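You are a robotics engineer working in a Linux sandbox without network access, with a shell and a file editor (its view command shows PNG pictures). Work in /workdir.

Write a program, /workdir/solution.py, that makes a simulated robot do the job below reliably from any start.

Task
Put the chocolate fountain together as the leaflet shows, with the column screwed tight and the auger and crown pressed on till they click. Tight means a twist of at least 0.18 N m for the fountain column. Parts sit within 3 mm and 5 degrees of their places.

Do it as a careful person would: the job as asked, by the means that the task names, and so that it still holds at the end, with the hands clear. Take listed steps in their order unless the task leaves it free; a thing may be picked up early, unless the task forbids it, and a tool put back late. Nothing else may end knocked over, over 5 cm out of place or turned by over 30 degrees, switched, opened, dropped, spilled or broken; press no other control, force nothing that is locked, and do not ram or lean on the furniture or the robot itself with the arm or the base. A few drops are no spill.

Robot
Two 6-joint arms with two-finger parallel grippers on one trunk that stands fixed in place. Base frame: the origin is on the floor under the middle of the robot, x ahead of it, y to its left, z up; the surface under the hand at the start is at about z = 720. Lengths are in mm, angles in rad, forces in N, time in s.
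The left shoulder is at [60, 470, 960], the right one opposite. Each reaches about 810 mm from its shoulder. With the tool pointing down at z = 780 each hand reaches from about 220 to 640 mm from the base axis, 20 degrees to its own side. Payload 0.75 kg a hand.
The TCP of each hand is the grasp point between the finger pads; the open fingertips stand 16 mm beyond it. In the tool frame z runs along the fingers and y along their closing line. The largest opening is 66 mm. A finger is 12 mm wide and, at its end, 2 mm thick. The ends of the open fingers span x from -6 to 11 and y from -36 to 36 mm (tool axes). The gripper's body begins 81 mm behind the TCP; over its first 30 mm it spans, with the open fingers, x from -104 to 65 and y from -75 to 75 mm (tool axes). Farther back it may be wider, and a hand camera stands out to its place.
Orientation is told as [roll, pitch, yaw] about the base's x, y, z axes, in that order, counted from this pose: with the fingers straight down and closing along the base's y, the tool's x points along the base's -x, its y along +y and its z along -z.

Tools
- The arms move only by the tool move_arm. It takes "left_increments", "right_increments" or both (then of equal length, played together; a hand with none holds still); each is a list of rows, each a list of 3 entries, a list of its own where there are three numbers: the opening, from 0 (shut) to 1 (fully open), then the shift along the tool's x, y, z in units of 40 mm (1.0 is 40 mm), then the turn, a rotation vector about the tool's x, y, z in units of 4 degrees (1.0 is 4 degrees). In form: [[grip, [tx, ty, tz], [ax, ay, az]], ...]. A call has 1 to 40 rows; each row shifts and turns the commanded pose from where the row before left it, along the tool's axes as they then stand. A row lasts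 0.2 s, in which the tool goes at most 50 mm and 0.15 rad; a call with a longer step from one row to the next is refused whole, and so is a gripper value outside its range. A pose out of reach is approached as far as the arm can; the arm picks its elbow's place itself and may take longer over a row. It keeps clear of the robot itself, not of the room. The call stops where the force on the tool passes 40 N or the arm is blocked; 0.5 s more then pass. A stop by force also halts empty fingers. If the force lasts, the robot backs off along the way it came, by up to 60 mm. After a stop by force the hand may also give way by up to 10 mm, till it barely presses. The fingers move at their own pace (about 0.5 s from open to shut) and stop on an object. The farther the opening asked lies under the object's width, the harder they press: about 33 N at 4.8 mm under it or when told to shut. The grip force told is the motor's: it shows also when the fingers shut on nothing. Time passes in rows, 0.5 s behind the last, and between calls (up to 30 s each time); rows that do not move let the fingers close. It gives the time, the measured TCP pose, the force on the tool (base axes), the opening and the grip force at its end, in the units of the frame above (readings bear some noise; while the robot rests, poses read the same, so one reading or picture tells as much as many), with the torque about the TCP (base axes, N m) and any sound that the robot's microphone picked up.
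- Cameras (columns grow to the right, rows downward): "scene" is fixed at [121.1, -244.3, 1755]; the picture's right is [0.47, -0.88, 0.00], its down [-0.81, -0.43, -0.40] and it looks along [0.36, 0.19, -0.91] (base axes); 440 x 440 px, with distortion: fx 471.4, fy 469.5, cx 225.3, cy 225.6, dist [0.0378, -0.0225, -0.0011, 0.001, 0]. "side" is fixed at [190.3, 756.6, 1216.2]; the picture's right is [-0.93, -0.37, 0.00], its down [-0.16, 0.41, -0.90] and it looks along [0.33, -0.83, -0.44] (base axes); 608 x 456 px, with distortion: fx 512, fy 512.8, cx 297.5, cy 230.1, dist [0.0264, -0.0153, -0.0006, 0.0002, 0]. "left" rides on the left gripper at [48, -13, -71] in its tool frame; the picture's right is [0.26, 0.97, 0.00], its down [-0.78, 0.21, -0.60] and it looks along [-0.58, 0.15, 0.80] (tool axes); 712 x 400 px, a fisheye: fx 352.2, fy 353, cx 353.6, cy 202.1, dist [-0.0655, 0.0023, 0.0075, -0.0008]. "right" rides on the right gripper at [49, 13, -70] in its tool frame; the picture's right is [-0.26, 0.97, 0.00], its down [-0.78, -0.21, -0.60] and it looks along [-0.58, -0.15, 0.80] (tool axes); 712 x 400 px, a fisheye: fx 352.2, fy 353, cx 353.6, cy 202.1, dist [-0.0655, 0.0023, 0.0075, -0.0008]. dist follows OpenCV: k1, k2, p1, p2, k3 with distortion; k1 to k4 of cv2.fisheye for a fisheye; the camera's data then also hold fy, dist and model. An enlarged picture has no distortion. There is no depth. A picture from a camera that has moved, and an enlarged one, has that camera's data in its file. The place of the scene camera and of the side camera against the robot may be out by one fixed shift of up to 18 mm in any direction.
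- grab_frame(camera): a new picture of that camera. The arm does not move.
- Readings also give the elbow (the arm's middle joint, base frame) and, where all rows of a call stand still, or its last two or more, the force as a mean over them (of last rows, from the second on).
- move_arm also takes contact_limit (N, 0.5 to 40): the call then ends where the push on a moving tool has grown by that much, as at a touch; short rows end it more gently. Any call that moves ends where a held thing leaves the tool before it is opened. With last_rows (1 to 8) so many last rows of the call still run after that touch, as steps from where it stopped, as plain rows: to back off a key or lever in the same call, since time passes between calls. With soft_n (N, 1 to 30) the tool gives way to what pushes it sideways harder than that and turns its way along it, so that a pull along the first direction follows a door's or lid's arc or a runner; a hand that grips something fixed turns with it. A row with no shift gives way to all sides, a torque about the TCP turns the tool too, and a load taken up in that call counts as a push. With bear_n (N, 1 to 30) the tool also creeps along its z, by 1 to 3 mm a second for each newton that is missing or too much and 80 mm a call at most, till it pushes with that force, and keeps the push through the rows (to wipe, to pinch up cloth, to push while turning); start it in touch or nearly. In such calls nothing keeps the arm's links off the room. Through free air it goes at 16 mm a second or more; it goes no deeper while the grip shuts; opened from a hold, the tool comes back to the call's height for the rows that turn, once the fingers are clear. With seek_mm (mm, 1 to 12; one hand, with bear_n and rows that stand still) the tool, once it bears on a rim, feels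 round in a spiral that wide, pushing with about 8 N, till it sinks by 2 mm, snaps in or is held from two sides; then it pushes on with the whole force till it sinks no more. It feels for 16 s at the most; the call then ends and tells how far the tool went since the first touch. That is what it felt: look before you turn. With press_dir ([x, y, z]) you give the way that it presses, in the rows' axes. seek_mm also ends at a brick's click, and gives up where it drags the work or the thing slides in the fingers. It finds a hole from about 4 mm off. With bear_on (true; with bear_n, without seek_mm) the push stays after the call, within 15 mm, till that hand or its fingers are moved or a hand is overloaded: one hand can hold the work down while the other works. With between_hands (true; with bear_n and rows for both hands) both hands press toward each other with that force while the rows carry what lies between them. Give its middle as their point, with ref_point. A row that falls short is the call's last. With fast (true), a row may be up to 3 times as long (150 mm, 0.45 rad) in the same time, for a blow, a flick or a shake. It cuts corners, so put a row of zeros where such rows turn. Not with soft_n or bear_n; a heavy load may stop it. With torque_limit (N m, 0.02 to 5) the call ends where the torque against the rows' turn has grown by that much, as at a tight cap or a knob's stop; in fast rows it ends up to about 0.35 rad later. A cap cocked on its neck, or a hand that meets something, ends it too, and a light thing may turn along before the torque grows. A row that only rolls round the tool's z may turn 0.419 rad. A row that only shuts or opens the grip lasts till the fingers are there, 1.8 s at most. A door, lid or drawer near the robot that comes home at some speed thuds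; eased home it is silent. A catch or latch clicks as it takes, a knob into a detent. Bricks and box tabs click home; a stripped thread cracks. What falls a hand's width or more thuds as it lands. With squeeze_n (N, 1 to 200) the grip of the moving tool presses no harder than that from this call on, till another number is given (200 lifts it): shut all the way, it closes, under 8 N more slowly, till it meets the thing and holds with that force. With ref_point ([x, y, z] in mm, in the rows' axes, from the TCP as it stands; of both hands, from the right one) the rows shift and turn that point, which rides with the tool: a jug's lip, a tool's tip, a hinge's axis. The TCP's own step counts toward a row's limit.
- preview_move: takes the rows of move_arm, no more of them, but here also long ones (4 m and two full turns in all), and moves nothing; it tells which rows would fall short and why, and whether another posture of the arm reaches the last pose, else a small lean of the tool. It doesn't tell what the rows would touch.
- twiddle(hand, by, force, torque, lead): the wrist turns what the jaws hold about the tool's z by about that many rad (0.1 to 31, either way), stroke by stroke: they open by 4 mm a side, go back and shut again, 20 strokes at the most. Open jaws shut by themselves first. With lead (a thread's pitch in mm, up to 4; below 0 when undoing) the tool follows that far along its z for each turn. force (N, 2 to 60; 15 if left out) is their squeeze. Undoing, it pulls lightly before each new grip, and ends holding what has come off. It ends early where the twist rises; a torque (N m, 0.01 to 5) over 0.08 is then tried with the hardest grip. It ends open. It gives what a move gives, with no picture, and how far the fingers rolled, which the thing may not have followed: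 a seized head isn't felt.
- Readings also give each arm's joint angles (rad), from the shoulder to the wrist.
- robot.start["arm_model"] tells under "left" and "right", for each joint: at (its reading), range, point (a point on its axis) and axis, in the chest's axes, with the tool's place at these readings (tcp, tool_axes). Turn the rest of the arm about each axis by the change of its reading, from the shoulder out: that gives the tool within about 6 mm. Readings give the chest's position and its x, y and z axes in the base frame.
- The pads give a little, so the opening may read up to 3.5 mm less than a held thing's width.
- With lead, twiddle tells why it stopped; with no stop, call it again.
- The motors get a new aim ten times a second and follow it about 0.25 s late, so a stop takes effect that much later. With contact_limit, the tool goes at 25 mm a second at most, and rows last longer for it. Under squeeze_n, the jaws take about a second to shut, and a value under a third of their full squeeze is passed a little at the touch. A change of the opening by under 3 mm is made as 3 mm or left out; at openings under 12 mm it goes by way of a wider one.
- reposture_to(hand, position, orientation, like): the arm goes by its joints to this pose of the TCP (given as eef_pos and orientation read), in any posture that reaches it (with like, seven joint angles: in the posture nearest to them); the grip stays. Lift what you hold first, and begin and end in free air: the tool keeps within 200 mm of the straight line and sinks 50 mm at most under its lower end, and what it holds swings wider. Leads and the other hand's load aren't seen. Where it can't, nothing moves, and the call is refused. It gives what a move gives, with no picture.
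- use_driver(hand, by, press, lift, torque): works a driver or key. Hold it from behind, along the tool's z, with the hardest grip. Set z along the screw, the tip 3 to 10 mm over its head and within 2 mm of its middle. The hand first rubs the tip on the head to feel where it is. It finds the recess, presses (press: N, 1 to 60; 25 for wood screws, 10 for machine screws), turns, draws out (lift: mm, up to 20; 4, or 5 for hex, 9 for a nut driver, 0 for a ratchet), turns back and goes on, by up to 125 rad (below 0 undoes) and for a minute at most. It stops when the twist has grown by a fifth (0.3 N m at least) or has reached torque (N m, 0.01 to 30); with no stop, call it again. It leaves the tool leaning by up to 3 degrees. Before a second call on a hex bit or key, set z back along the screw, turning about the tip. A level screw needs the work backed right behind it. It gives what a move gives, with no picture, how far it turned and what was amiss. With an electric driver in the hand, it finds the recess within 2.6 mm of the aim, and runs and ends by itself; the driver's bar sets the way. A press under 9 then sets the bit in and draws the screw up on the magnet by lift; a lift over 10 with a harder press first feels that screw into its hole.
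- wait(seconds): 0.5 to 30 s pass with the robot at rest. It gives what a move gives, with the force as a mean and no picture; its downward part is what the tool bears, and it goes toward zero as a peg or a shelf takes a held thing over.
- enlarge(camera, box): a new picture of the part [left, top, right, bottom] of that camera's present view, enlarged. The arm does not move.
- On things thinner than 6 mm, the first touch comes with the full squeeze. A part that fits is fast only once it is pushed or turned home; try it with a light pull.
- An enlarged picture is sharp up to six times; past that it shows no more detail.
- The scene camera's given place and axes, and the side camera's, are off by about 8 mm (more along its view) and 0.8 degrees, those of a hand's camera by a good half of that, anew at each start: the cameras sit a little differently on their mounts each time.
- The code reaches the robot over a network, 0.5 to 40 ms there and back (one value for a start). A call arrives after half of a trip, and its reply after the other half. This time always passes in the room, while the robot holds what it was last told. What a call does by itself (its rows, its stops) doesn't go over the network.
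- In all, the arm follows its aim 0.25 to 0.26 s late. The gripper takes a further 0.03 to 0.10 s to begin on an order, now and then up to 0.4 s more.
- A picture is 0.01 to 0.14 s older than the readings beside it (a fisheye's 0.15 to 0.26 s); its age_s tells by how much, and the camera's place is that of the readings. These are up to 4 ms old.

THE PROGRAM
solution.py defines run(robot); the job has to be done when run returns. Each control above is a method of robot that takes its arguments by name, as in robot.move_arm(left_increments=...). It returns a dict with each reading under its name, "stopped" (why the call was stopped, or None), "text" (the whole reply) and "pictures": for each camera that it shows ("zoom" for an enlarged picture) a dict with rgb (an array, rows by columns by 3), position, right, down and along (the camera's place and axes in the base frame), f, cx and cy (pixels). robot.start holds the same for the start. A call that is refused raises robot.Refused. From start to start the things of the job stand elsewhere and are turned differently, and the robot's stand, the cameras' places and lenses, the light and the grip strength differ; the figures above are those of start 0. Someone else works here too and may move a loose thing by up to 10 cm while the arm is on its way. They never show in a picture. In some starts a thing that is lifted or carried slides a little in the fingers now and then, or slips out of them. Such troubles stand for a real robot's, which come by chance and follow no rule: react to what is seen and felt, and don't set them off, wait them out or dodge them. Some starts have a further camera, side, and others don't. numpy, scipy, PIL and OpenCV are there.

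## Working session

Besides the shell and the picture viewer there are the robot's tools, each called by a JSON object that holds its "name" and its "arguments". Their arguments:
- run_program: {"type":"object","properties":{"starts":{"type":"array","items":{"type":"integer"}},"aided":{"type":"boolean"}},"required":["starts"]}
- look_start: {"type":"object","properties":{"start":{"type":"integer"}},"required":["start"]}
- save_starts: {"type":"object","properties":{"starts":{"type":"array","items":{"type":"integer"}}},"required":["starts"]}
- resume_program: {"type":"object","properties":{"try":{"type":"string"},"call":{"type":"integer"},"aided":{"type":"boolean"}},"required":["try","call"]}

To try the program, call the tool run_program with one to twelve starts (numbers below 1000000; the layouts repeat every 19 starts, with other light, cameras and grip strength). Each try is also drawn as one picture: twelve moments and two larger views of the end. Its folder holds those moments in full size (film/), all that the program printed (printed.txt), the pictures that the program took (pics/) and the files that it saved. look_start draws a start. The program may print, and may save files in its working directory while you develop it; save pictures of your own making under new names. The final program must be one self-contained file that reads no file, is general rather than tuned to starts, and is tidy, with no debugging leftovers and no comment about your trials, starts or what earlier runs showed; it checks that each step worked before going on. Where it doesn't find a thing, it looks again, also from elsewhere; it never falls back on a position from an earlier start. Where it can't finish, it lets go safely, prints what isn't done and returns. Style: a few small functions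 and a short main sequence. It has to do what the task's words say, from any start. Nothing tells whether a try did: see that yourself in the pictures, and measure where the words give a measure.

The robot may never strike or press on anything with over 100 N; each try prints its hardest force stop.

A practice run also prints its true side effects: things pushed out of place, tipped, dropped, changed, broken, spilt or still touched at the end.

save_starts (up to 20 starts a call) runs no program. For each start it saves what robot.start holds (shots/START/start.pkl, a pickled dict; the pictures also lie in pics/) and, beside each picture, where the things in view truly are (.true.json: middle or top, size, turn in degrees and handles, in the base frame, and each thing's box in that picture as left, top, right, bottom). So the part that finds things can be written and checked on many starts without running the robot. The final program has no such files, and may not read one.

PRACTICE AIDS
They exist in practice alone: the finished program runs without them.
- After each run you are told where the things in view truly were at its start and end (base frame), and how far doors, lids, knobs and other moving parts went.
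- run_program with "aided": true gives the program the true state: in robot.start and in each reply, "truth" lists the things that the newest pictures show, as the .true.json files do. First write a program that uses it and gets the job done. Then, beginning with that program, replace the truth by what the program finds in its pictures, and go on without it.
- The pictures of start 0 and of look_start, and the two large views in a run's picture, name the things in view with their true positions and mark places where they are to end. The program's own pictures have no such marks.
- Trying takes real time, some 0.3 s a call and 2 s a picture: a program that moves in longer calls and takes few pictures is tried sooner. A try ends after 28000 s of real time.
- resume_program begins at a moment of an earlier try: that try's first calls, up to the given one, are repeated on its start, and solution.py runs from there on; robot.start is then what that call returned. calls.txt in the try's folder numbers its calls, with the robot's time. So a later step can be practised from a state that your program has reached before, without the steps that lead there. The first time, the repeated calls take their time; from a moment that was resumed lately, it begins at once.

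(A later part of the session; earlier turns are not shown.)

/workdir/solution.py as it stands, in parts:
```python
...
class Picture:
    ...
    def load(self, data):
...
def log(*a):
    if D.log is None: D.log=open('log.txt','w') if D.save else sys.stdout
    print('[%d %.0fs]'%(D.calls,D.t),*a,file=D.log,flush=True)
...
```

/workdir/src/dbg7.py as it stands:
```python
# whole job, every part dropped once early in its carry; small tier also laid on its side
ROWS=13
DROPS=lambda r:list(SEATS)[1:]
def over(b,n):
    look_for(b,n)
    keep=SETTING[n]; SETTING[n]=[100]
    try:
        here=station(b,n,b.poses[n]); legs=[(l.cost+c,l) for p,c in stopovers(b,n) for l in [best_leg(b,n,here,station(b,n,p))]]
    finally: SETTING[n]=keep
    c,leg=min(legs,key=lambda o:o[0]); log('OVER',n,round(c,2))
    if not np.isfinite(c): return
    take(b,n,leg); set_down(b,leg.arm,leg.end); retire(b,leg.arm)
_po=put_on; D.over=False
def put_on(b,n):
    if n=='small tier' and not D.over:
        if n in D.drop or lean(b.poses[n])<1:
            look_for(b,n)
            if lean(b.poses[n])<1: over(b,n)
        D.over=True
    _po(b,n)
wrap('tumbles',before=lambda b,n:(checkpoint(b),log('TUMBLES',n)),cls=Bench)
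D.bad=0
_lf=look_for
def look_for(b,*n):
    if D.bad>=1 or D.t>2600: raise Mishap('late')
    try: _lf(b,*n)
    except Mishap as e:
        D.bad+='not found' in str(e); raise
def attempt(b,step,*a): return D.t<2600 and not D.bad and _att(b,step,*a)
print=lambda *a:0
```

{"name": "run_program", "arguments": {"starts": [76,77,78,79,80,81,82,83,84,85], "aided": true}}

```text
start 76: the program crashed; ended at 13 s after 4 calls; force stops 0; side effects: none; picture: runs/033_start76/film.png
truly, at the start (base frame, mm): fountain base middle [584.0, -121.0, 765.0], turned -145.0 degrees; fountain basin middle [406.0, -358.0, 738.0], turned -167.0 degrees; large fountain tier middle [365.0, -18.0, 735.0], turned 71.0 degrees; middle fountain tier middle [527.0, 70.0, 735.0], turned 89.0 degrees; small fountain tier middle [547.0, 238.0, 735.0], turned -99.0 degrees; fountain auger middle [569.0, -385.0, 790.0], turned 109.0 degrees; fountain column middle [381.0, -203.0, 742.0], turned -178.0 degrees; fountain crown middle [388.0, 295.0, 732.0], turned -71.0 degrees; drying peg middle [569.0, -385.0, 733.0], turned 109.0 degrees
truly, at the end (base frame, mm): fountain base middle [584.0, -121.0, 765.0], turned -145.0 degrees; fountain basin middle [406.0, -358.0, 738.0], turned -167.0 degrees; large fountain tier middle [365.0, -18.0, 735.0], turned 71.0 degrees; middle fountain tier middle [527.0, 70.0, 735.0], turned 89.0 degrees; small fountain tier middle [547.0, 238.0, 735.0], turned -99.0 degrees; fountain auger middle [569.0, -385.0, 790.0], turned 109.0 degrees; fountain column middle [381.0, -203.0, 742.0], turned -178.0 degrees; fountain crown middle [388.0, 295.0, 732.0], turned -71.0 degrees; tub lid middle [410.0, 726.0, 774.0], turned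 124.0 degrees; food tub middle [410.0, 726.0, 746.0], turned 124.0 degrees
  File "solution.py", line 1485, in prepare
    look_for(bench)
    ~~~~~~~~^^^^^^^
  File "solution.py", line 1747, in look_for
    try: _lf(b,*n)
         ~~~^^^^^^
  File "solution.py", line 1654, in g
    try: r=f(*a,**k)
           ~^^^^^^^^
  File "solution.py", line 1471, in look_for
    bench.survey()
    ~~~~~~~~~~~~^^
  File "solution.py", line 1654, in g
    try: r=f(*a,**k)
           ~^^^^^^^^
  File "solution.py", line 1654, in g
    try: r=f(*a,**k)
           ~^^^^^^^^
  File "solution.py", line 912, in survey
    self.find(self, overview)
    ~~~~~~~~~^^^^^^^^^^^^^^^^
  File "solution.py", line 901, in find
    if self.confirm(observer, name, self.guesses(picture, name)):
       ~~~~~~~~~~~~^^^^^^^^^^^^^^^^^^^^^^^^^^^^^^^^^^^^^^^^^^^^^
  File "solution.py", line 888, in confirm
    match, found = self.examine(observer, name, guess)
                   ~~~~~~~~~~~~^^^^^^^^^^^^^^^^^^^^^^^
  File "solution.py", line 875, in examine
    change, match = fit_parts(picture, [(SHAPES[part], pose) for part, pose in group.items()], middle,
                    ~~~~~~~~~^^^^^^^^^^^^^^^^^^^^^^^^^^^^^^^^^^^^^^^^^^^^^^^^^^^^^^^^^^^^^^^^^^^^^^^^^
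                              np.vstack([np.diag(doubts), np.r_[depth, 0, 0, 0]]), others)
                              ^^^^^^^^^^^^^^^^^^^^^^^^^^^^^^^^^^^^^^^^^^^^^^^^^^^^^^^^^^^^
  File "solution.py", line 1633, in fit_parts
    r=_fit_parts(picture,parts,pivot,doubts,others)
  File "solution.py", line 478, in fit_parts
    x, _, match = fit(picture, scene, np.zeros(len(covariance)), covariance,
                  ~~~^^^^^^^^^^^^^^^^^^^^^^^^^^^^^^^^^^^^^^^^^^^^^^^^^^^^^^^
                      [(shape, picture.view @ pose) for shape, pose in others])
                      ^^^^^^^^^^^^^^^^^^^^^^^^^^^^^^^^^^^^^^^^^^^^^^^^^^^^^^^^^
  File "solution.py", line 1613, in fit
    log('  fit',D.n,nm,'m=%.2f'%m,'z=%.1f'%np.sqrt((x-mean)@inv(cov)@(x-mean)),*(((x[:6]*[1,1,1,57.3,57.3,57.3]).round(1),'+-',(np.sqrt(np.diag(S))[:6]*[1,1,1,57.3,57.3,57.3])[:5].round(1)) if len(x)<20 else ()))
    ~~~^^^^^^^^^^^^^^^^^^^^^^^^^^^^^^^^^^^^^^^^^^^^^^^^^^^^^^^^^^^^^^^^^^^^^^^^^^^^^^^^^^^^^^^^^^^^^^^^^^^^^^^^^^^^^^^^^^^^^^^^^^^^^^^^^^^^^^^^^^^^^^^^^^^^^^^^^^^^^^^^^^^^^^^^^^^^^^^^^^^^^^^^^^^^^^^^^^^^^^^^^^^^^
  File "solution.py", line 1601, in log
    print('[%d %.0fs]'%(D.calls,D.t),*a,file=D.log,flush=True)
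    ~~~~~^^^^^^^^^^^^^^^^^^^^^^^^^^^^^^^^^^^^^^^^^^^^^^^^^^^^^
TypeError: <lambda>() got an unexpected keyword argument 'file'

start 77: the program crashed; ended at 13 s after 4 calls; force stops 0; side effects: none; picture: runs/033_start77/film.png
truly, at the start (base frame, mm): fountain base middle [301.0, -310.0, 765.0], turned -104.0 degrees; fountain basin middle [321.0, -519.0, 738.0], turned -176.0 degrees; large fountain tier middle [447.0, -18.0, 735.0], turned 76.0 degrees; middle fountain tier middle [493.0, -223.0, 735.0], turned -102.0 degrees; small fountain tier middle [571.0, 109.0, 735.0], turned -119.0 degrees; fountain auger middle [574.0, -553.0, 790.0], turned 96.0 degrees; fountain column middle [498.0, -376.0, 742.0], turned 15.0 degrees; fountain crown middle [328.0, -129.0, 732.0], turned -45.0 degrees; drying peg middle [574.0, -553.0, 733.0], turned 96.0 degrees
truly, at the end (base frame, mm): fountain base middle [301.0, -310.0, 765.0], turned -104.0 degrees; fountain basin middle [321.0, -519.0, 738.0], turned -176.0 degrees; large fountain tier middle [447.0, -18.0, 735.0], turned 76.0 degrees; middle fountain tier middle [493.0, -223.0, 735.0], turned -102.0 degrees; small fountain tier middle [571.0, 109.0, 735.0], turned -119.0 degrees; fountain auger middle [574.0, -553.0, 790.0], turned 96.0 degrees; fountain column middle [498.0, -376.0, 742.0], turned 15.0 degrees; fountain crown middle [328.0, -129.0, 732.0], turned -45.0 degrees
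  File "solution.py", line 1485, in prepare
    look_for(bench)
    ~~~~~~~~^^^^^^^
  File "solution.py", line 1747, in look_for
    try: _lf(b,*n)
         ~~~^^^^^^
  File "solution.py", line 1654, in g
    try: r=f(*a,**k)
           ~^^^^^^^^
  File "solution.py", line 1471, in look_for
    bench.survey()
    ~~~~~~~~~~~~^^
  File "solution.py", line 1654, in g
    try: r=f(*a,**k)
           ~^^^^^^^^
  File "solution.py", line 1654, in g
    try: r=f(*a,**k)
           ~^^^^^^^^
  File "solution.py", line 912, in survey
    self.find(self, overview)
    ~~~~~~~~~^^^^^^^^^^^^^^^^
  File "solution.py", line 901, in find
    if self.confirm(observer, name, self.guesses(picture, name)):
       ~~~~~~~~~~~~^^^^^^^^^^^^^^^^^^^^^^^^^^^^^^^^^^^^^^^^^^^^^
  File "solution.py", line 888, in confirm
    match, found = self.examine(observer, name, guess)
                   ~~~~~~~~~~~~^^^^^^^^^^^^^^^^^^^^^^^
  File "solution.py", line 875, in examine
    change, match = fit_parts(picture, [(SHAPES[part], pose) for part, pose in group.items()], middle,
                    ~~~~~~~~~^^^^^^^^^^^^^^^^^^^^^^^^^^^^^^^^^^^^^^^^^^^^^^^^^^^^^^^^^^^^^^^^^^^^^^^^^
                              np.vstack([np.diag(doubts), np.r_[depth, 0, 0, 0]]), others)
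                              ^^^^^^^^^^^^^^^^^^^^^^^^^^^^^^^^^^^^^^^^^^^^^^^^^^^^^^^^^^^^
  File "solution.py", line 1633, in fit_parts
    r=_fit_parts(picture,parts,pivot,doubts,others)
  File "solution.py", line 478, in fit_parts
    x, _, match = fit(picture, scene, np.zeros(len(covariance)), covariance,
                  ~~~^^^^^^^^^^^^^^^^^^^^^^^^^^^^^^^^^^^^^^^^^^^^^^^^^^^^^^^
                      [(shape, picture.view @ pose) for shape, pose in others])
                      ^^^^^^^^^^^^^^^^^^^^^^^^^^^^^^^^^^^^^^^^^^^^^^^^^^^^^^^^^
  File "solution.py", line 1613, in fit
    log('  fit',D.n,nm,'m=%.2f'%m,'z=%.1f'%np.sqrt((x-mean)@inv(cov)@(x-mean)),*(((x[:6]*[1,1,1,57.3,57.3,57.3]).round(1),'+-',(np.sqrt(np.diag(S))[:6]*[1,1,1,57.3,57.3,57.3])[:5].round(1)) if len(x)<20 else ()))
    ~~~^^^^^^^^^^^^^^^^^^^^^^^^^^^^^^^^^^^^^^^^^^^^^^^^^^^^^^^^^^^^^^^^^^^^^^^^^^^^^^^^^^^^^^^^^^^^^^^^^^^^^^^^^^^^^^^^^^^^^^^^^^^^^^^^^^^^^^^^^^^^^^^^^^^^^^^^^^^^^^^^^^^^^^^^^^^^^^^^^^^^^^^^^^^^^^^^^^^^^^^^^^^^^
  File "solution.py", line 1601, in log
    print('[%d %.0fs]'%(D.calls,D.t),*a,file=D.log,flush=True)
    ~~~~~^^^^^^^^^^^^^^^^^^^^^^^^^^^^^^^^^^^^^^^^^^^^^^^^^^^^^
TypeError: <lambda>() got an unexpected keyword argument 'file'

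start 78: the program crashed; ended at 13 s after 4 calls; force stops 0; side effects: none; picture: runs/033_start78/film.png
truly, at the start (base frame, mm): fountain base middle [368.0, 52.0, 765.0], turned 1.0 degrees; fountain basin middle [454.0, -361.0, 738.0], turned 96.0 degrees; large fountain tier middle [391.0, -176.0, 735.0], turned 124.0 degrees; middle fountain tier middle [584.0, 5.0, 735.0], turned 45.0 degrees; small fountain tier middle [585.0, 144.0, 735.0], turned 129.0 degrees; fountain auger middle [658.0, -440.0, 790.0], turned 97.0 degrees; fountain column middle [566.0, -197.0, 742.0], turned -149.0 degrees; fountain crown middle [389.0, 231.0, 732.0], turned 142.0 degrees
truly, at the end (base frame, mm): fountain base middle [368.0, 52.0, 765.0], turned 1.0 degrees; fountain basin middle [454.0, -361.0, 738.0], turned 96.0 degrees; large fountain tier middle [391.0, -176.0, 735.0], turned 124.0 degrees; middle fountain tier middle [584.0, 5.0, 735.0], turned 45.0 degrees; small fountain tier middle [585.0, 144.0, 735.0], turned 129.0 degrees; fountain auger middle [658.0, -440.0, 790.0], turned 97.0 degrees; fountain column middle [566.0, -197.0, 742.0], turned -149.0 degrees; fountain crown middle [389.0, 231.0, 732.0], turned 142.0 degrees; tub lid middle [331.0, 697.0, 774.0], turned 131.0 degrees; food tub middle [331.0, 697.0, 746.0], turned 131.0 degrees; green tea sachet middle [371.0, 613.0, 723.0], turned 115.0 degrees
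  File "solution.py", line 1485, in prepare
    look_for(bench)
    ~~~~~~~~^^^^^^^
  File "solution.py", line 1747, in look_for
    try: _lf(b,*n)
         ~~~^^^^^^
  File "solution.py", line 1654, in g
    try: r=f(*a,**k)
           ~^^^^^^^^
  File "solution.py", line 1471, in look_for
    bench.survey()
    ~~~~~~~~~~~~^^
  File "solution.py", line 1654, in g
    try: r=f(*a,**k)
           ~^^^^^^^^
  File "solution.py", line 1654, in g
    try: r=f(*a,**k)
           ~^^^^^^^^
  File "solution.py", line 912, in survey
    self.find(self, overview)
    ~~~~~~~~~^^^^^^^^^^^^^^^^
  File "solution.py", line 901, in find
    if self.confirm(observer, name, self.guesses(picture, name)):
       ~~~~~~~~~~~~^^^^^^^^^^^^^^^^^^^^^^^^^^^^^^^^^^^^^^^^^^^^^
  File "solution.py", line 888, in confirm
    match, found = self.examine(observer, name, guess)
                   ~~~~~~~~~~~~^^^^^^^^^^^^^^^^^^^^^^^
  File "solution.py", line 875, in examine
    change, match = fit_parts(picture, [(SHAPES[part], pose) for part, pose in group.items()], middle,
                    ~~~~~~~~~^^^^^^^^^^^^^^^^^^^^^^^^^^^^^^^^^^^^^^^^^^^^^^^^^^^^^^^^^^^^^^^^^^^^^^^^^
                              np.vstack([np.diag(doubts), np.r_[depth, 0, 0, 0]]), others)
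                              ^^^^^^^^^^^^^^^^^^^^^^^^^^^^^^^^^^^^^^^^^^^^^^^^^^^^^^^^^^^^
  File "solution.py", line 1633, in fit_parts
    r=_fit_parts(picture,parts,pivot,doubts,others)
  File "solution.py", line 478, in fit_parts
    x, _, match = fit(picture, scene, np.zeros(len(covariance)), covariance,
                  ~~~^^^^^^^^^^^^^^^^^^^^^^^^^^^^^^^^^^^^^^^^^^^^^^^^^^^^^^^
                      [(shape, picture.view @ pose) for shape, pose in others])
                      ^^^^^^^^^^^^^^^^^^^^^^^^^^^^^^^^^^^^^^^^^^^^^^^^^^^^^^^^^
  File "solution.py", line 1613, in fit
    log('  fit',D.n,nm,'m=%.2f'%m,'z=%.1f'%np.sqrt((x-mean)@inv(cov)@(x-mean)),*(((x[:6]*[1,1,1,57.3,57.3,57.3]).round(1),'+-',(np.sqrt(np.diag(S))[:6]*[1,1,1,57.3,57.3,57.3])[:5].round(1)) if len(x)<20 else ()))
    ~~~^^^^^^^^^^^^^^^^^^^^^^^^^^^^^^^^^^^^^^^^^^^^^^^^^^^^^^^^^^^^^^^^^^^^^^^^^^^^^^^^^^^^^^^^^^^^^^^^^^^^^^^^^^^^^^^^^^^^^^^^^^^^^^^^^^^^^^^^^^^^^^^^^^^^^^^^^^^^^^^^^^^^^^^^^^^^^^^^^^^^^^^^^^^^^^^^^^^^^^^^^^^^^
  File "solution.py", line 1601, in log
    print('[%d %.0fs]'%(D.calls,D.t),*a,file=D.log,flush=True)
    ~~~~~^^^^^^^^^^^^^^^^^^^^^^^^^^^^^^^^^^^^^^^^^^^^^^^^^^^^^
TypeError: <lambda>() got an unexpected keyword argument 'file'

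start 79: the program crashed; ended at 12 s after 4 calls; force stops 0; side effects: none; picture: runs/033_start79/film.png
truly, at the start (base frame, mm): fountain base middle [507.0, 192.0, 765.0], turned -103.0 degrees; fountain basin middle [368.0, 3.0, 738.0], turned -125.0 degrees; large fountain tier middle [359.0, 280.0, 735.0], turned 172.0 degrees; middle fountain tier middle [580.0, 399.0, 735.0], turned -33.0 degrees; small fountain tier middle [640.0, 166.0, 735.0], turned 75.0 degrees; fountain auger middle [571.0, -144.0, 790.0], turned 96.0 degrees; fountain column middle [421.0, -176.0, 742.0], turned -110.0 degrees; fountain crown middle [463.0, 515.0, 732.0], turned 93.0 degrees; drying peg middle [571.0, -144.0, 733.0], turned 96.0 degrees
truly, at the end (base frame, mm): fountain base middle [507.0, 192.0, 765.0], turned -103.0 degrees; fountain basin middle [368.0, 3.0, 738.0], turned -125.0 degrees; large fountain tier middle [359.0, 280.0, 735.0], turned 172.0 degrees; middle fountain tier middle [580.0, 399.0, 735.0], turned -33.0 degrees; small fountain tier middle [640.0, 166.0, 735.0], turned 75.0 degrees; fountain auger middle [571.0, -144.0, 790.0], turned 96.0 degrees; fountain column middle [421.0, -176.0, 742.0], turned -110.0 degrees; fountain crown middle [463.0, 515.0, 732.0], turned 93.0 degrees
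  File "solution.py", line 1485, in prepare
    look_for(bench)
    ~~~~~~~~^^^^^^^
  File "solution.py", line 1747, in look_for
    try: _lf(b,*n)
         ~~~^^^^^^
  File "solution.py", line 1654, in g
    try: r=f(*a,**k)
           ~^^^^^^^^
  File "solution.py", line 1471, in look_for
    bench.survey()
    ~~~~~~~~~~~~^^
  File "solution.py", line 1654, in g
    try: r=f(*a,**k)
           ~^^^^^^^^
  File "solution.py", line 1654, in g
    try: r=f(*a,**k)
           ~^^^^^^^^
  File "solution.py", line 912, in survey
    self.find(self, overview)
    ~~~~~~~~~^^^^^^^^^^^^^^^^
  File "solution.py", line 901, in find
    if self.confirm(observer, name, self.guesses(picture, name)):
       ~~~~~~~~~~~~^^^^^^^^^^^^^^^^^^^^^^^^^^^^^^^^^^^^^^^^^^^^^
  File "solution.py", line 888, in confirm
    match, found = self.examine(observer, name, guess)
                   ~~~~~~~~~~~~^^^^^^^^^^^^^^^^^^^^^^^
  File "solution.py", line 875, in examine
    change, match = fit_parts(picture, [(SHAPES[part], pose) for part, pose in group.items()], middle,
                    ~~~~~~~~~^^^^^^^^^^^^^^^^^^^^^^^^^^^^^^^^^^^^^^^^^^^^^^^^^^^^^^^^^^^^^^^^^^^^^^^^^
                              np.vstack([np.diag(doubts), np.r_[depth, 0, 0, 0]]), others)
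                              ^^^^^^^^^^^^^^^^^^^^^^^^^^^^^^^^^^^^^^^^^^^^^^^^^^^^^^^^^^^^
  File "solution.py", line 1633, in fit_parts
    r=_fit_parts(picture,parts,pivot,doubts,others)
  File "solution.py", line 478, in fit_parts
    x, _, match = fit(picture, scene, np.zeros(len(covariance)), covariance,
                  ~~~^^^^^^^^^^^^^^^^^^^^^^^^^^^^^^^^^^^^^^^^^^^^^^^^^^^^^^^
                      [(shape, picture.view @ pose) for shape, pose in others])
                      ^^^^^^^^^^^^^^^^^^^^^^^^^^^^^^^^^^^^^^^^^^^^^^^^^^^^^^^^^
  File "solution.py", line 1613, in fit
    log('  fit',D.n,nm,'m=%.2f'%m,'z=%.1f'%np.sqrt((x-mean)@inv(cov)@(x-mean)),*(((x[:6]*[1,1,1,57.3,57.3,57.3]).round(1),'+-',(np.sqrt(np.diag(S))[:6]*[1,1,1,57.3,57.3,57.3])[:5].round(1)) if len(x)<20 else ()))
    ~~~^^^^^^^^^^^^^^^^^^^^^^^^^^^^^^^^^^^^^^^^^^^^^^^^^^^^^^^^^^^^^^^^^^^^^^^^^^^^^^^^^^^^^^^^^^^^^^^^^^^^^^^^^^^^^^^^^^^^^^^^^^^^^^^^^^^^^^^^^^^^^^^^^^^^^^^^^^^^^^^^^^^^^^^^^^^^^^^^^^^^^^^^^^^^^^^^^^^^^^^^^^^^^
  File "solution.py", line 1601, in log
    print('[%d %.0fs]'%(D.calls,D.t),*a,file=D.log,flush=True)
    ~~~~~^^^^^^^^^^^^^^^^^^^^^^^^^^^^^^^^^^^^^^^^^^^^^^^^^^^^^
TypeError: <lambda>() got an unexpected keyword argument 'file'

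start 80: the program crashed; ended at 12 s after 4 calls; force stops 0; side effects: none; picture: runs/033_start80/film.png
truly, at the start (base frame, mm): fountain base middle [677.0, -141.0, 765.0], turned 43.0 degrees; fountain basin middle [525.0, -414.0, 738.0], turned -25.0 degrees; large fountain tier middle [405.0, -46.0, 735.0], turned -153.0 degrees; middle fountain tier middle [563.0, 29.0, 735.0], turned 90.0 degrees; small fountain tier middle [548.0, 188.0, 735.0], turned -2.0 degrees; fountain auger middle [741.0, -439.0, 790.0], turned 82.0 degrees; fountain column middle [499.0, -227.0, 742.0], turned 31.0 degrees; fountain crown middle [377.0, 134.0, 732.0], turned 132.0 degrees; wide stock bag middle [392.0, 410.0, 760.0], turned 95.0 degrees
truly, at the end (base frame, mm): fountain base middle [677.0, -141.0, 765.0], turned 43.0 degrees; fountain basin middle [525.0, -414.0, 738.0], turned -25.0 degrees; large fountain tier middle [405.0, -46.0, 735.0], turned -153.0 degrees; middle fountain tier middle [563.0, 29.0, 735.0], turned 90.0 degrees; small fountain tier middle [548.0, 188.0, 735.0], turned -2.0 degrees; fountain auger middle [741.0, -439.0, 790.0], turned 82.0 degrees; fountain column middle [499.0, -227.0, 742.0], turned 31.0 degrees; fountain crown middle [377.0, 134.0, 732.0], turned 132.0 degrees; tub lid middle [304.0, 643.0, 774.0], turned 137.0 degrees; food tub middle [304.0, 643.0, 746.0], turned 137.0 degrees
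  File "solution.py", line 1485, in prepare
    look_for(bench)
    ~~~~~~~~^^^^^^^
  File "solution.py", line 1747, in look_for
    try: _lf(b,*n)
         ~~~^^^^^^
  File "solution.py", line 1654, in g
    try: r=f(*a,**k)
           ~^^^^^^^^
  File "solution.py", line 1471, in look_for
    bench.survey()
    ~~~~~~~~~~~~^^
  File "solution.py", line 1654, in g
    try: r=f(*a,**k)
           ~^^^^^^^^
  File "solution.py", line 1654, in g
    try: r=f(*a,**k)
           ~^^^^^^^^
  File "solution.py", line 912, in survey
    self.find(self, overview)
    ~~~~~~~~~^^^^^^^^^^^^^^^^
  File "solution.py", line 901, in find
    if self.confirm(observer, name, self.guesses(picture, name)):
       ~~~~~~~~~~~~^^^^^^^^^^^^^^^^^^^^^^^^^^^^^^^^^^^^^^^^^^^^^
  File "solution.py", line 888, in confirm
    match, found = self.examine(observer, name, guess)
                   ~~~~~~~~~~~~^^^^^^^^^^^^^^^^^^^^^^^
  File "solution.py", line 875, in examine
    change, match = fit_parts(picture, [(SHAPES[part], pose) for part, pose in group.items()], middle,
                    ~~~~~~~~~^^^^^^^^^^^^^^^^^^^^^^^^^^^^^^^^^^^^^^^^^^^^^^^^^^^^^^^^^^^^^^^^^^^^^^^^^
                              np.vstack([np.diag(doubts), np.r_[depth, 0, 0, 0]]), others)
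                              ^^^^^^^^^^^^^^^^^^^^^^^^^^^^^^^^^^^^^^^^^^^^^^^^^^^^^^^^^^^^
  File "solution.py", line 1633, in fit_parts
    r=_fit_parts(picture,parts,pivot,doubts,others)
  File "solution.py", line 478, in fit_parts
    x, _, match = fit(picture, scene, np.zeros(len(covariance)), covariance,
                  ~~~^^^^^^^^^^^^^^^^^^^^^^^^^^^^^^^^^^^^^^^^^^^^^^^^^^^^^^^
                      [(shape, picture.view @ pose) for shape, pose in others])
                      ^^^^^^^^^^^^^^^^^^^^^^^^^^^^^^^^^^^^^^^^^^^^^^^^^^^^^^^^^
  File "solution.py", line 1613, in fit
    log('  fit',D.n,nm,'m=%.2f'%m,'z=%.1f'%np.sqrt((x-mean)@inv(cov)@(x-mean)),*(((x[:6]*[1,1,1,57.3,57.3,57.3]).round(1),'+-',(np.sqrt(np.diag(S))[:6]*[1,1,1,57.3,57.3,57.3])[:5].round(1)) if len(x)<20 else ()))
    ~~~^^^^^^^^^^^^^^^^^^^^^^^^^^^^^^^^^^^^^^^^^^^^^^^^^^^^^^^^^^^^^^^^^^^^^^^^^^^^^^^^^^^^^^^^^^^^^^^^^^^^^^^^^^^^^^^^^^^^^^^^^^^^^^^^^^^^^^^^^^^^^^^^^^^^^^^^^^^^^^^^^^^^^^^^^^^^^^^^^^^^^^^^^^^^^^^^^^^^^^^^^^^^^
  File "solution.py", line 1601, in log
    print('[%d %.0fs]'%(D.calls,D.t),*a,file=D.log,flush=True)
    ~~~~~^^^^^^^^^^^^^^^^^^^^^^^^^^^^^^^^^^^^^^^^^^^^^^^^^^^^^
TypeError: <lambda>() got an unexpected keyword argument 'file'

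start 81: the program crashed; ended at 13 s after 4 calls; force stops 0; side effects: none; picture: runs/033_start81/film.png
truly, at the start (base frame, mm): fountain base middle [558.0, -98.0, 765.0], turned 25.0 degrees; fountain basin middle [362.0, -372.0, 738.0], turned 76.0 degrees; large fountain tier middle [348.0, -54.0, 735.0], turned -146.0 degrees; middle fountain tier middle [518.0, 159.0, 735.0], turned 86.0 degrees; small fountain tier middle [445.0, 278.0, 735.0], turned 15.0 degrees; fountain auger middle [654.0, -309.0, 790.0], turned 75.0 degrees; fountain column middle [611.0, -437.0, 742.0], turned 146.0 degrees; fountain crown middle [346.0, 130.0, 732.0], turned 27.0 degrees
truly, at the end (base frame, mm): fountain base middle [558.0, -98.0, 765.0], turned 25.0 degrees; fountain basin middle [362.0, -372.0, 738.0], turned 76.0 degrees; large fountain tier middle [348.0, -54.0, 735.0], turned -146.0 degrees; middle fountain tier middle [518.0, 159.0, 735.0], turned 86.0 degrees; small fountain tier middle [445.0, 278.0, 735.0], turned 15.0 degrees; fountain auger middle [654.0, -309.0, 790.0], turned 75.0 degrees; fountain column middle [611.0, -437.0, 742.0], turned 146.0 degrees; fountain crown middle [346.0, 130.0, 732.0], turned 27.0 degrees; tub lid middle [411.0, 722.0, 774.0], turned 124.0 degrees; food tub middle [411.0, 722.0, 746.0], turned 124.0 degrees
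  File "solution.py", line 1485, in prepare
    look_for(bench)
    ~~~~~~~~^^^^^^^
  File "solution.py", line 1747, in look_for
    try: _lf(b,*n)
         ~~~^^^^^^
  File "solution.py", line 1654, in g
    try: r=f(*a,**k)
           ~^^^^^^^^
  File "solution.py", line 1471, in look_for
    bench.survey()
    ~~~~~~~~~~~~^^
  File "solution.py", line 1654, in g
    try: r=f(*a,**k)
           ~^^^^^^^^
  File "solution.py", line 1654, in g
    try: r=f(*a,**k)
           ~^^^^^^^^
  File "solution.py", line 912, in survey
    self.find(self, overview)
    ~~~~~~~~~^^^^^^^^^^^^^^^^
  File "solution.py", line 901, in find
    if self.confirm(observer, name, self.guesses(picture, name)):
       ~~~~~~~~~~~~^^^^^^^^^^^^^^^^^^^^^^^^^^^^^^^^^^^^^^^^^^^^^
  File "solution.py", line 888, in confirm
    match, found = self.examine(observer, name, guess)
                   ~~~~~~~~~~~~^^^^^^^^^^^^^^^^^^^^^^^
  File "solution.py", line 875, in examine
    change, match = fit_parts(picture, [(SHAPES[part], pose) for part, pose in group.items()], middle,
                    ~~~~~~~~~^^^^^^^^^^^^^^^^^^^^^^^^^^^^^^^^^^^^^^^^^^^^^^^^^^^^^^^^^^^^^^^^^^^^^^^^^
                              np.vstack([np.diag(doubts), np.r_[depth, 0, 0, 0]]), others)
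                              ^^^^^^^^^^^^^^^^^^^^^^^^^^^^^^^^^^^^^^^^^^^^^^^^^^^^^^^^^^^^
  File "solution.py", line 1633, in fit_parts
    r=_fit_parts(picture,parts,pivot,doubts,others)
  File "solution.py", line 478, in fit_parts
    x, _, match = fit(picture, scene, np.zeros(len(covariance)), covariance,
                  ~~~^^^^^^^^^^^^^^^^^^^^^^^^^^^^^^^^^^^^^^^^^^^^^^^^^^^^^^^
                      [(shape, picture.view @ pose) for shape, pose in others])
                      ^^^^^^^^^^^^^^^^^^^^^^^^^^^^^^^^^^^^^^^^^^^^^^^^^^^^^^^^^
  File "solution.py", line 1613, in fit
    log('  fit',D.n,nm,'m=%.2f'%m,'z=%.1f'%np.sqrt((x-mean)@inv(cov)@(x-mean)),*(((x[:6]*[1,1,1,57.3,57.3,57.3]).round(1),'+-',(np.sqrt(np.diag(S))[:6]*[1,1,1,57.3,57.3,57.3])[:5].round(1)) if len(x)<20 else ()))
    ~~~^^^^^^^^^^^^^^^^^^^^^^^^^^^^^^^^^^^^^^^^^^^^^^^^^^^^^^^^^^^^^^^^^^^^^^^^^^^^^^^^^^^^^^^^^^^^^^^^^^^^^^^^^^^^^^^^^^^^^^^^^^^^^^^^^^^^^^^^^^^^^^^^^^^^^^^^^^^^^^^^^^^^^^^^^^^^^^^^^^^^^^^^^^^^^^^^^^^^^^^^^^^^^
  File "solution.py", line 1601, in log
    print('[%d %.0fs]'%(D.calls,D.t),*a,file=D.log,flush=True)
    ~~~~~^^^^^^^^^^^^^^^^^^^^^^^^^^^^^^^^^^^^^^^^^^^^^^^^^^^^^
TypeError: <lambda>() got an unexpected keyword argument 'file'

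start 82: the program crashed; ended at 13 s after 4 calls; force stops 0; side effects: none; picture: runs/033_start82/film.png
truly, at the start (base frame, mm): fountain base middle [587.0, -95.0, 765.0], turned -65.0 degrees; fountain basin middle [451.0, -341.0, 738.0], turned -179.0 degrees; large fountain tier middle [325.0, -7.0, 735.0], turned -25.0 degrees; middle fountain tier middle [622.0, 88.0, 735.0], turned 175.0 degrees; small fountain tier middle [472.0, 107.0, 735.0], turned 127.0 degrees; fountain auger middle [640.0, -444.0, 790.0], turned 124.0 degrees; fountain column middle [611.0, -297.0, 742.0], turned 63.0 degrees; fountain crown middle [341.0, 215.0, 732.0], turned 122.0 degrees
truly, at the end (base frame, mm): fountain base middle [587.0, -95.0, 765.0], turned -65.0 degrees; fountain basin middle [451.0, -341.0, 738.0], turned -179.0 degrees; large fountain tier middle [325.0, -7.0, 735.0], turned -25.0 degrees; middle fountain tier middle [622.0, 88.0, 735.0], turned 175.0 degrees; small fountain tier middle [472.0, 107.0, 735.0], turned 127.0 degrees; fountain auger middle [640.0, -444.0, 790.0], turned 124.0 degrees; fountain column middle [611.0, -297.0, 742.0], turned 63.0 degrees; fountain crown middle [341.0, 215.0, 732.0], turned 122.0 degrees; tub lid middle [309.0, 666.0, 774.0], turned 132.0 degrees; food tub middle [309.0, 666.0, 746.0], turned 132.0 degrees
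  File "solution.py", line 1485, in prepare
    look_for(bench)
    ~~~~~~~~^^^^^^^
  File "solution.py", line 1747, in look_for
    try: _lf(b,*n)
         ~~~^^^^^^
  File "solution.py", line 1654, in g
    try: r=f(*a,**k)
           ~^^^^^^^^
  File "solution.py", line 1471, in look_for
    bench.survey()
    ~~~~~~~~~~~~^^
  File "solution.py", line 1654, in g
    try: r=f(*a,**k)
           ~^^^^^^^^
  File "solution.py", line 1654, in g
    try: r=f(*a,**k)
           ~^^^^^^^^
  File "solution.py", line 912, in survey
    self.find(self, overview)
    ~~~~~~~~~^^^^^^^^^^^^^^^^
  File "solution.py", line 901, in find
    if self.confirm(observer, name, self.guesses(picture, name)):
       ~~~~~~~~~~~~^^^^^^^^^^^^^^^^^^^^^^^^^^^^^^^^^^^^^^^^^^^^^
  File "solution.py", line 888, in confirm
    match, found = self.examine(observer, name, guess)
                   ~~~~~~~~~~~~^^^^^^^^^^^^^^^^^^^^^^^
  File "solution.py", line 875, in examine
    change, match = fit_parts(picture, [(SHAPES[part], pose) for part, pose in group.items()], middle,
                    ~~~~~~~~~^^^^^^^^^^^^^^^^^^^^^^^^^^^^^^^^^^^^^^^^^^^^^^^^^^^^^^^^^^^^^^^^^^^^^^^^^
                              np.vstack([np.diag(doubts), np.r_[depth, 0, 0, 0]]), others)
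                              ^^^^^^^^^^^^^^^^^^^^^^^^^^^^^^^^^^^^^^^^^^^^^^^^^^^^^^^^^^^^
  File "solution.py", line 1633, in fit_parts
    r=_fit_parts(picture,parts,pivot,doubts,others)
  File "solution.py", line 478, in fit_parts
    x, _, match = fit(picture, scene, np.zeros(len(covariance)), covariance,
                  ~~~^^^^^^^^^^^^^^^^^^^^^^^^^^^^^^^^^^^^^^^^^^^^^^^^^^^^^^^
                      [(shape, picture.view @ pose) for shape, pose in others])
                      ^^^^^^^^^^^^^^^^^^^^^^^^^^^^^^^^^^^^^^^^^^^^^^^^^^^^^^^^^
  File "solution.py", line 1613, in fit
    log('  fit',D.n,nm,'m=%.2f'%m,'z=%.1f'%np.sqrt((x-mean)@inv(cov)@(x-mean)),*(((x[:6]*[1,1,1,57.3,57.3,57.3]).round(1),'+-',(np.sqrt(np.diag(S))[:6]*[1,1,1,57.3,57.3,57.3])[:5].round(1)) if len(x)<20 else ()))
    ~~~^^^^^^^^^^^^^^^^^^^^^^^^^^^^^^^^^^^^^^^^^^^^^^^^^^^^^^^^^^^^^^^^^^^^^^^^^^^^^^^^^^^^^^^^^^^^^^^^^^^^^^^^^^^^^^^^^^^^^^^^^^^^^^^^^^^^^^^^^^^^^^^^^^^^^^^^^^^^^^^^^^^^^^^^^^^^^^^^^^^^^^^^^^^^^^^^^^^^^^^^^^^^^
  File "solution.py", line 1601, in log
    print('[%d %.0fs]'%(D.calls,D.t),*a,file=D.log,flush=True)
    ~~~~~^^^^^^^^^^^^^^^^^^^^^^^^^^^^^^^^^^^^^^^^^^^^^^^^^^^^^
TypeError: <lambda>() got an unexpected keyword argument 'file'

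start 83: the program crashed; ended at 13 s after 4 calls; force stops 0; side effects: none; picture: runs/033_start83/film.png
truly, at the start (base frame, mm): fountain base middle [552.0, -23.0, 765.0], turned -118.0 degrees; fountain basin middle [389.0, -312.0, 738.0], turned -107.0 degrees; large fountain tier middle [573.0, 201.0, 735.0], turned -86.0 degrees; middle fountain tier middle [406.0, 237.0, 735.0], turned -40.0 degrees; small fountain tier middle [345.0, -5.0, 735.0], turned -62.0 degrees; fountain auger middle [591.0, -315.0, 790.0], turned 81.0 degrees; fountain column middle [608.0, -221.0, 742.0], turned -12.0 degrees; fountain crown middle [361.0, 370.0, 732.0], turned 116.0 degrees
truly, at the end (base frame, mm): fountain base middle [552.0, -23.0, 765.0], turned -118.0 degrees; fountain basin middle [389.0, -312.0, 738.0], turned -107.0 degrees; large fountain tier middle [573.0, 201.0, 735.0], turned -86.0 degrees; middle fountain tier middle [406.0, 237.0, 735.0], turned -40.0 degrees; small fountain tier middle [345.0, -5.0, 735.0], turned -62.0 degrees; fountain auger middle [591.0, -315.0, 790.0], turned 81.0 degrees; fountain column middle [608.0, -221.0, 742.0], turned -12.0 degrees; fountain crown middle [361.0, 370.0, 732.0], turned 116.0 degrees; tub lid middle [320.0, 799.0, 774.0], turned 130.0 degrees; food tub middle [320.0, 799.0, 746.0], turned 130.0 degrees
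  File "solution.py", line 1485, in prepare
    look_for(bench)
    ~~~~~~~~^^^^^^^
  File "solution.py", line 1747, in look_for
    try: _lf(b,*n)
         ~~~^^^^^^
  File "solution.py", line 1654, in g
    try: r=f(*a,**k)
           ~^^^^^^^^
  File "solution.py", line 1471, in look_for
    bench.survey()
    ~~~~~~~~~~~~^^
  File "solution.py", line 1654, in g
    try: r=f(*a,**k)
           ~^^^^^^^^
  File "solution.py", line 1654, in g
    try: r=f(*a,**k)
           ~^^^^^^^^
  File "solution.py", line 912, in survey
    self.find(self, overview)
    ~~~~~~~~~^^^^^^^^^^^^^^^^
  File "solution.py", line 901, in find
    if self.confirm(observer, name, self.guesses(picture, name)):
       ~~~~~~~~~~~~^^^^^^^^^^^^^^^^^^^^^^^^^^^^^^^^^^^^^^^^^^^^^
  File "solution.py", line 888, in confirm
    match, found = self.examine(observer, name, guess)
                   ~~~~~~~~~~~~^^^^^^^^^^^^^^^^^^^^^^^
  File "solution.py", line 875, in examine
    change, match = fit_parts(picture, [(SHAPES[part], pose) for part, pose in group.items()], middle,
                    ~~~~~~~~~^^^^^^^^^^^^^^^^^^^^^^^^^^^^^^^^^^^^^^^^^^^^^^^^^^^^^^^^^^^^^^^^^^^^^^^^^
                              np.vstack([np.diag(doubts), np.r_[depth, 0, 0, 0]]), others)
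                              ^^^^^^^^^^^^^^^^^^^^^^^^^^^^^^^^^^^^^^^^^^^^^^^^^^^^^^^^^^^^
  File "solution.py", line 1633, in fit_parts
    r=_fit_parts(picture,parts,pivot,doubts,others)
  File "solution.py", line 478, in fit_parts
    x, _, match = fit(picture, scene, np.zeros(len(covariance)), covariance,
                  ~~~^^^^^^^^^^^^^^^^^^^^^^^^^^^^^^^^^^^^^^^^^^^^^^^^^^^^^^^
                      [(shape, picture.view @ pose) for shape, pose in others])
                      ^^^^^^^^^^^^^^^^^^^^^^^^^^^^^^^^^^^^^^^^^^^^^^^^^^^^^^^^^
  File "solution.py", line 1613, in fit
    log('  fit',D.n,nm,'m=%.2f'%m,'z=%.1f'%np.sqrt((x-mean)@inv(cov)@(x-mean)),*(((x[:6]*[1,1,1,57.3,57.3,57.3]).round(1),'+-',(np.sqrt(np.diag(S))[:6]*[1,1,1,57.3,57.3,57.3])[:5].round(1)) if len(x)<20 else ()))
    ~~~^^^^^^^^^^^^^^^^^^^^^^^^^^^^^^^^^^^^^^^^^^^^^^^^^^^^^^^^^^^^^^^^^^^^^^^^^^^^^^^^^^^^^^^^^^^^^^^^^^^^^^^^^^^^^^^^^^^^^^^^^^^^^^^^^^^^^^^^^^^^^^^^^^^^^^^^^^^^^^^^^^^^^^^^^^^^^^^^^^^^^^^^^^^^^^^^^^^^^^^^^^^^^
  File "solution.py", line 1601, in log
    print('[%d %.0fs]'%(D.calls,D.t),*a,file=D.log,flush=True)
    ~~~~~^^^^^^^^^^^^^^^^^^^^^^^^^^^^^^^^^^^^^^^^^^^^^^^^^^^^^
TypeError: <lambda>() got an unexpected keyword argument 'file'

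start 84: the program crashed; ended at 12 s after 4 calls; force stops 0; side effects: none; picture: runs/033_start84/film.png
truly, at the start (base frame, mm): fountain base middle [384.0, -165.0, 765.0], turned 0.0 degrees; fountain basin middle [373.0, -386.0, 738.0], turned 145.0 degrees; large fountain tier middle [456.0, 58.0, 735.0], turned -180.0 degrees; middle fountain tier middle [585.0, -47.0, 735.0], turned -15.0 degrees; small fountain tier middle [638.0, 123.0, 735.0], turned -53.0 degrees; fountain auger middle [616.0, -440.0, 790.0], turned 91.0 degrees; fountain column middle [619.0, -197.0, 742.0], turned -168.0 degrees; fountain crown middle [450.0, 190.0, 732.0], turned 40.0 degrees; drying peg middle [616.0, -440.0, 733.0], turned 91.0 degrees
truly, at the end (base frame, mm): fountain base middle [384.0, -165.0, 765.0], turned 0.0 degrees; fountain basin middle [373.0, -386.0, 738.0], turned 145.0 degrees; large fountain tier middle [456.0, 58.0, 735.0], turned -180.0 degrees; middle fountain tier middle [585.0, -47.0, 735.0], turned -15.0 degrees; small fountain tier middle [638.0, 123.0, 735.0], turned -53.0 degrees; fountain auger middle [616.0, -440.0, 790.0], turned 91.0 degrees; fountain column middle [619.0, -197.0, 742.0], turned -168.0 degrees; fountain crown middle [450.0, 190.0, 732.0], turned 40.0 degrees; tub lid middle [451.0, 723.0, 774.0], turned 122.0 degrees
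  File "solution.py", line 1485, in prepare
    look_for(bench)
    ~~~~~~~~^^^^^^^
  File "solution.py", line 1747, in look_for
    try: _lf(b,*n)
         ~~~^^^^^^
  File "solution.py", line 1654, in g
    try: r=f(*a,**k)
           ~^^^^^^^^
  File "solution.py", line 1471, in look_for
    bench.survey()
    ~~~~~~~~~~~~^^
  File "solution.py", line 1654, in g
    try: r=f(*a,**k)
           ~^^^^^^^^
  File "solution.py", line 1654, in g
    try: r=f(*a,**k)
           ~^^^^^^^^
  File "solution.py", line 912, in survey
    self.find(self, overview)
    ~~~~~~~~~^^^^^^^^^^^^^^^^
  File "solution.py", line 901, in find
    if self.confirm(observer, name, self.guesses(picture, name)):
       ~~~~~~~~~~~~^^^^^^^^^^^^^^^^^^^^^^^^^^^^^^^^^^^^^^^^^^^^^
  File "solution.py", line 888, in confirm
    match, found = self.examine(observer, name, guess)
                   ~~~~~~~~~~~~^^^^^^^^^^^^^^^^^^^^^^^
  File "solution.py", line 875, in examine
    change, match = fit_parts(picture, [(SHAPES[part], pose) for part, pose in group.items()], middle,
                    ~~~~~~~~~^^^^^^^^^^^^^^^^^^^^^^^^^^^^^^^^^^^^^^^^^^^^^^^^^^^^^^^^^^^^^^^^^^^^^^^^^
                              np.vstack([np.diag(doubts), np.r_[depth, 0, 0, 0]]), others)
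                              ^^^^^^^^^^^^^^^^^^^^^^^^^^^^^^^^^^^^^^^^^^^^^^^^^^^^^^^^^^^^
  File "solution.py", line 1633, in fit_parts
    r=_fit_parts(picture,parts,pivot,doubts,others)
  File "solution.py", line 478, in fit_parts
    x, _, match = fit(picture, scene, np.zeros(len(covariance)), covariance,
                  ~~~^^^^^^^^^^^^^^^^^^^^^^^^^^^^^^^^^^^^^^^^^^^^^^^^^^^^^^^
                      [(shape, picture.view @ pose) for shape, pose in others])
                      ^^^^^^^^^^^^^^^^^^^^^^^^^^^^^^^^^^^^^^^^^^^^^^^^^^^^^^^^^
  File "solution.py", line 1613, in fit
    log('  fit',D.n,nm,'m=%.2f'%m,'z=%.1f'%np.sqrt((x-mean)@inv(cov)@(x-mean)),*(((x[:6]*[1,1,1,57.3,57.3,57.3]).round(1),'+-',(np.sqrt(np.diag(S))[:6]*[1,1,1,57.3,57.3,57.3])[:5].round(1)) if len(x)<20 else ()))
    ~~~^^^^^^^^^^^^^^^^^^^^^^^^^^^^^^^^^^^^^^^^^^^^^^^^^^^^^^^^^^^^^^^^^^^^^^^^^^^^^^^^^^^^^^^^^^^^^^^^^^^^^^^^^^^^^^^^^^^^^^^^^^^^^^^^^^^^^^^^^^^^^^^^^^^^^^^^^^^^^^^^^^^^^^^^^^^^^^^^^^^^^^^^^^^^^^^^^^^^^^^^^^^^^
  File "solution.py", line 1601, in log
    print('[%d %.0fs]'%(D.calls,D.t),*a,file=D.log,flush=True)
    ~~~~~^^^^^^^^^^^^^^^^^^^^^^^^^^^^^^^^^^^^^^^^^^^^^^^^^^^^^
TypeError: <lambda>() got an unexpected keyword argument 'file'

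start 85: the program crashed; ended at 13 s after 4 calls; force stops 0; side effects: none; picture: runs/033_start85/film.png
truly, at the start (base frame, mm): fountain base middle [611.0, 51.0, 765.0], turned 76.0 degrees; fountain basin middle [378.0, -180.0, 738.0], turned 165.0 degrees; large fountain tier middle [413.0, 159.0, 735.0], turned -171.0 degrees; middle fountain tier middle [627.0, 226.0, 735.0], turned 84.0 degrees; small fountain tier middle [581.0, 353.0, 735.0], turned -35.0 degrees; fountain auger middle [644.0, -169.0, 790.0], turned 131.0 degrees; fountain column middle [546.0, -191.0, 742.0], turned 45.0 degrees; fountain crown middle [403.0, 395.0, 732.0], turned 80.0 degrees
truly, at the end (base frame, mm): fountain base middle [611.0, 51.0, 765.0], turned 76.0 degrees; fountain basin middle [378.0, -180.0, 738.0], turned 165.0 degrees; large fountain tier middle [413.0, 159.0, 735.0], turned -171.0 degrees; middle fountain tier middle [627.0, 226.0, 735.0], turned 84.0 degrees; small fountain tier middle [581.0, 353.0, 735.0], turned -35.0 degrees; fountain auger middle [644.0, -169.0, 790.0], turned 131.0 degrees; fountain column middle [546.0, -191.0, 742.0], turned 45.0 degrees; fountain crown middle [403.0, 395.0, 732.0], turned 80.0 degrees; tub lid middle [373.0, 899.0, 774.0], turned 129.0 degrees
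  File "solution.py", line 1485, in prepare
    look_for(bench)
    ~~~~~~~~^^^^^^^
  File "solution.py", line 1747, in look_for
    try: _lf(b,*n)
         ~~~^^^^^^
  File "solution.py", line 1654, in g
    try: r=f(*a,**k)
           ~^^^^^^^^
  File "solution.py", line 1471, in look_for
    bench.survey()
    ~~~~~~~~~~~~^^
  File "solution.py", line 1654, in g
    try: r=f(*a,**k)
           ~^^^^^^^^
  File "solution.py", line 1654, in g
    try: r=f(*a,**k)
           ~^^^^^^^^
  File "solution.py", line 912, in survey
    self.find(self, overview)
    ~~~~~~~~~^^^^^^^^^^^^^^^^
  File "solution.py", line 901, in find
    if self.confirm(observer, name, self.guesses(picture, name)):
       ~~~~~~~~~~~~^^^^^^^^^^^^^^^^^^^^^^^^^^^^^^^^^^^^^^^^^^^^^
  File "solution.py", line 888, in confirm
    match, found = self.examine(observer, name, guess)
                   ~~~~~~~~~~~~^^^^^^^^^^^^^^^^^^^^^^^
  File "solution.py", line 875, in examine
    change, match = fit_parts(picture, [(SHAPES[part], pose) for part, pose in group.items()], middle,
                    ~~~~~~~~~^^^^^^^^^^^^^^^^^^^^^^^^^^^^^^^^^^^^^^^^^^^^^^^^^^^^^^^^^^^^^^^^^^^^^^^^^
                              np.vstack([np.diag(doubts), np.r_[depth, 0, 0, 0]]), others)
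                              ^^^^^^^^^^^^^^^^^^^^^^^^^^^^^^^^^^^^^^^^^^^^^^^^^^^^^^^^^^^^
  File "solution.py", line 1633, in fit_parts
    r=_fit_parts(picture,parts,pivot,doubts,others)
  File "solution.py", line 478, in fit_parts
    x, _, match = fit(picture, scene, np.zeros(len(covariance)), covariance,
                  ~~~^^^^^^^^^^^^^^^^^^^^^^^^^^^^^^^^^^^^^^^^^^^^^^^^^^^^^^^
                      [(shape, picture.view @ pose) for shape, pose in others])
                      ^^^^^^^^^^^^^^^^^^^^^^^^^^^^^^^^^^^^^^^^^^^^^^^^^^^^^^^^^
  File "solution.py", line 1613, in fit
    log('  fit',D.n,nm,'m=%.2f'%m,'z=%.1f'%np.sqrt((x-mean)@inv(cov)@(x-mean)),*(((x[:6]*[1,1,1,57.3,57.3,57.3]).round(1),'+-',(np.sqrt(np.diag(S))[:6]*[1,1,1,57.3,57.3,57.3])[:5].round(1)) if len(x)<20 else ()))
    ~~~^^^^^^^^^^^^^^^^^^^^^^^^^^^^^^^^^^^^^^^^^^^^^^^^^^^^^^^^^^^^^^^^^^^^^^^^^^^^^^^^^^^^^^^^^^^^^^^^^^^^^^^^^^^^^^^^^^^^^^^^^^^^^^^^^^^^^^^^^^^^^^^^^^^^^^^^^^^^^^^^^^^^^^^^^^^^^^^^^^^^^^^^^^^^^^^^^^^^^^^^^^^^^
  File "solution.py", line 1601, in log
    print('[%d %.0fs]'%(D.calls,D.t),*a,file=D.log,flush=True)
    ~~~~~^^^^^^^^^^^^^^^^^^^^^^^^^^^^^^^^^^^^^^^^^^^^^^^^^^^^^
TypeError: <lambda>() got an unexpected keyword argument 'file'
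```

```bash
cd /workdir && sed -i '/^print=lambda/d' src/dbg7.py && cat > src/dbgz.py <<'E'
# last dev file: quiet output, tracebacks go to the log
import builtins, traceback
def print(*a,**k):
    if k: builtins.print(*a,**k)
_runz=run
def run(robot):
    try: _runz(robot)
    except Exception as e:
        log('CRASH',traceback.format_exc()); builtins.print('CRASH',repr(e)[:100])
E
./mkd dbg dbg2 dbg3 dbg7 dbgz && python3 -m py_compile solution.py && (cd tmp && python3 - <<'E'
import pickle
exec(open('/workdir/solution.py').read())
class R:
    start=pickle.load(open('/workdir/shots/0/start.pkl','rb')); Refused=KeyError
    def enlarge(s,**k): raise ValueError('reached the first picture')
run(R())
E
tail -2 log.txt)
```

```text
CRASH AttributeError("'R' object has no attribute 'move_arm'")
AttributeError: 'R' object has no attribute 'move_arm'
```

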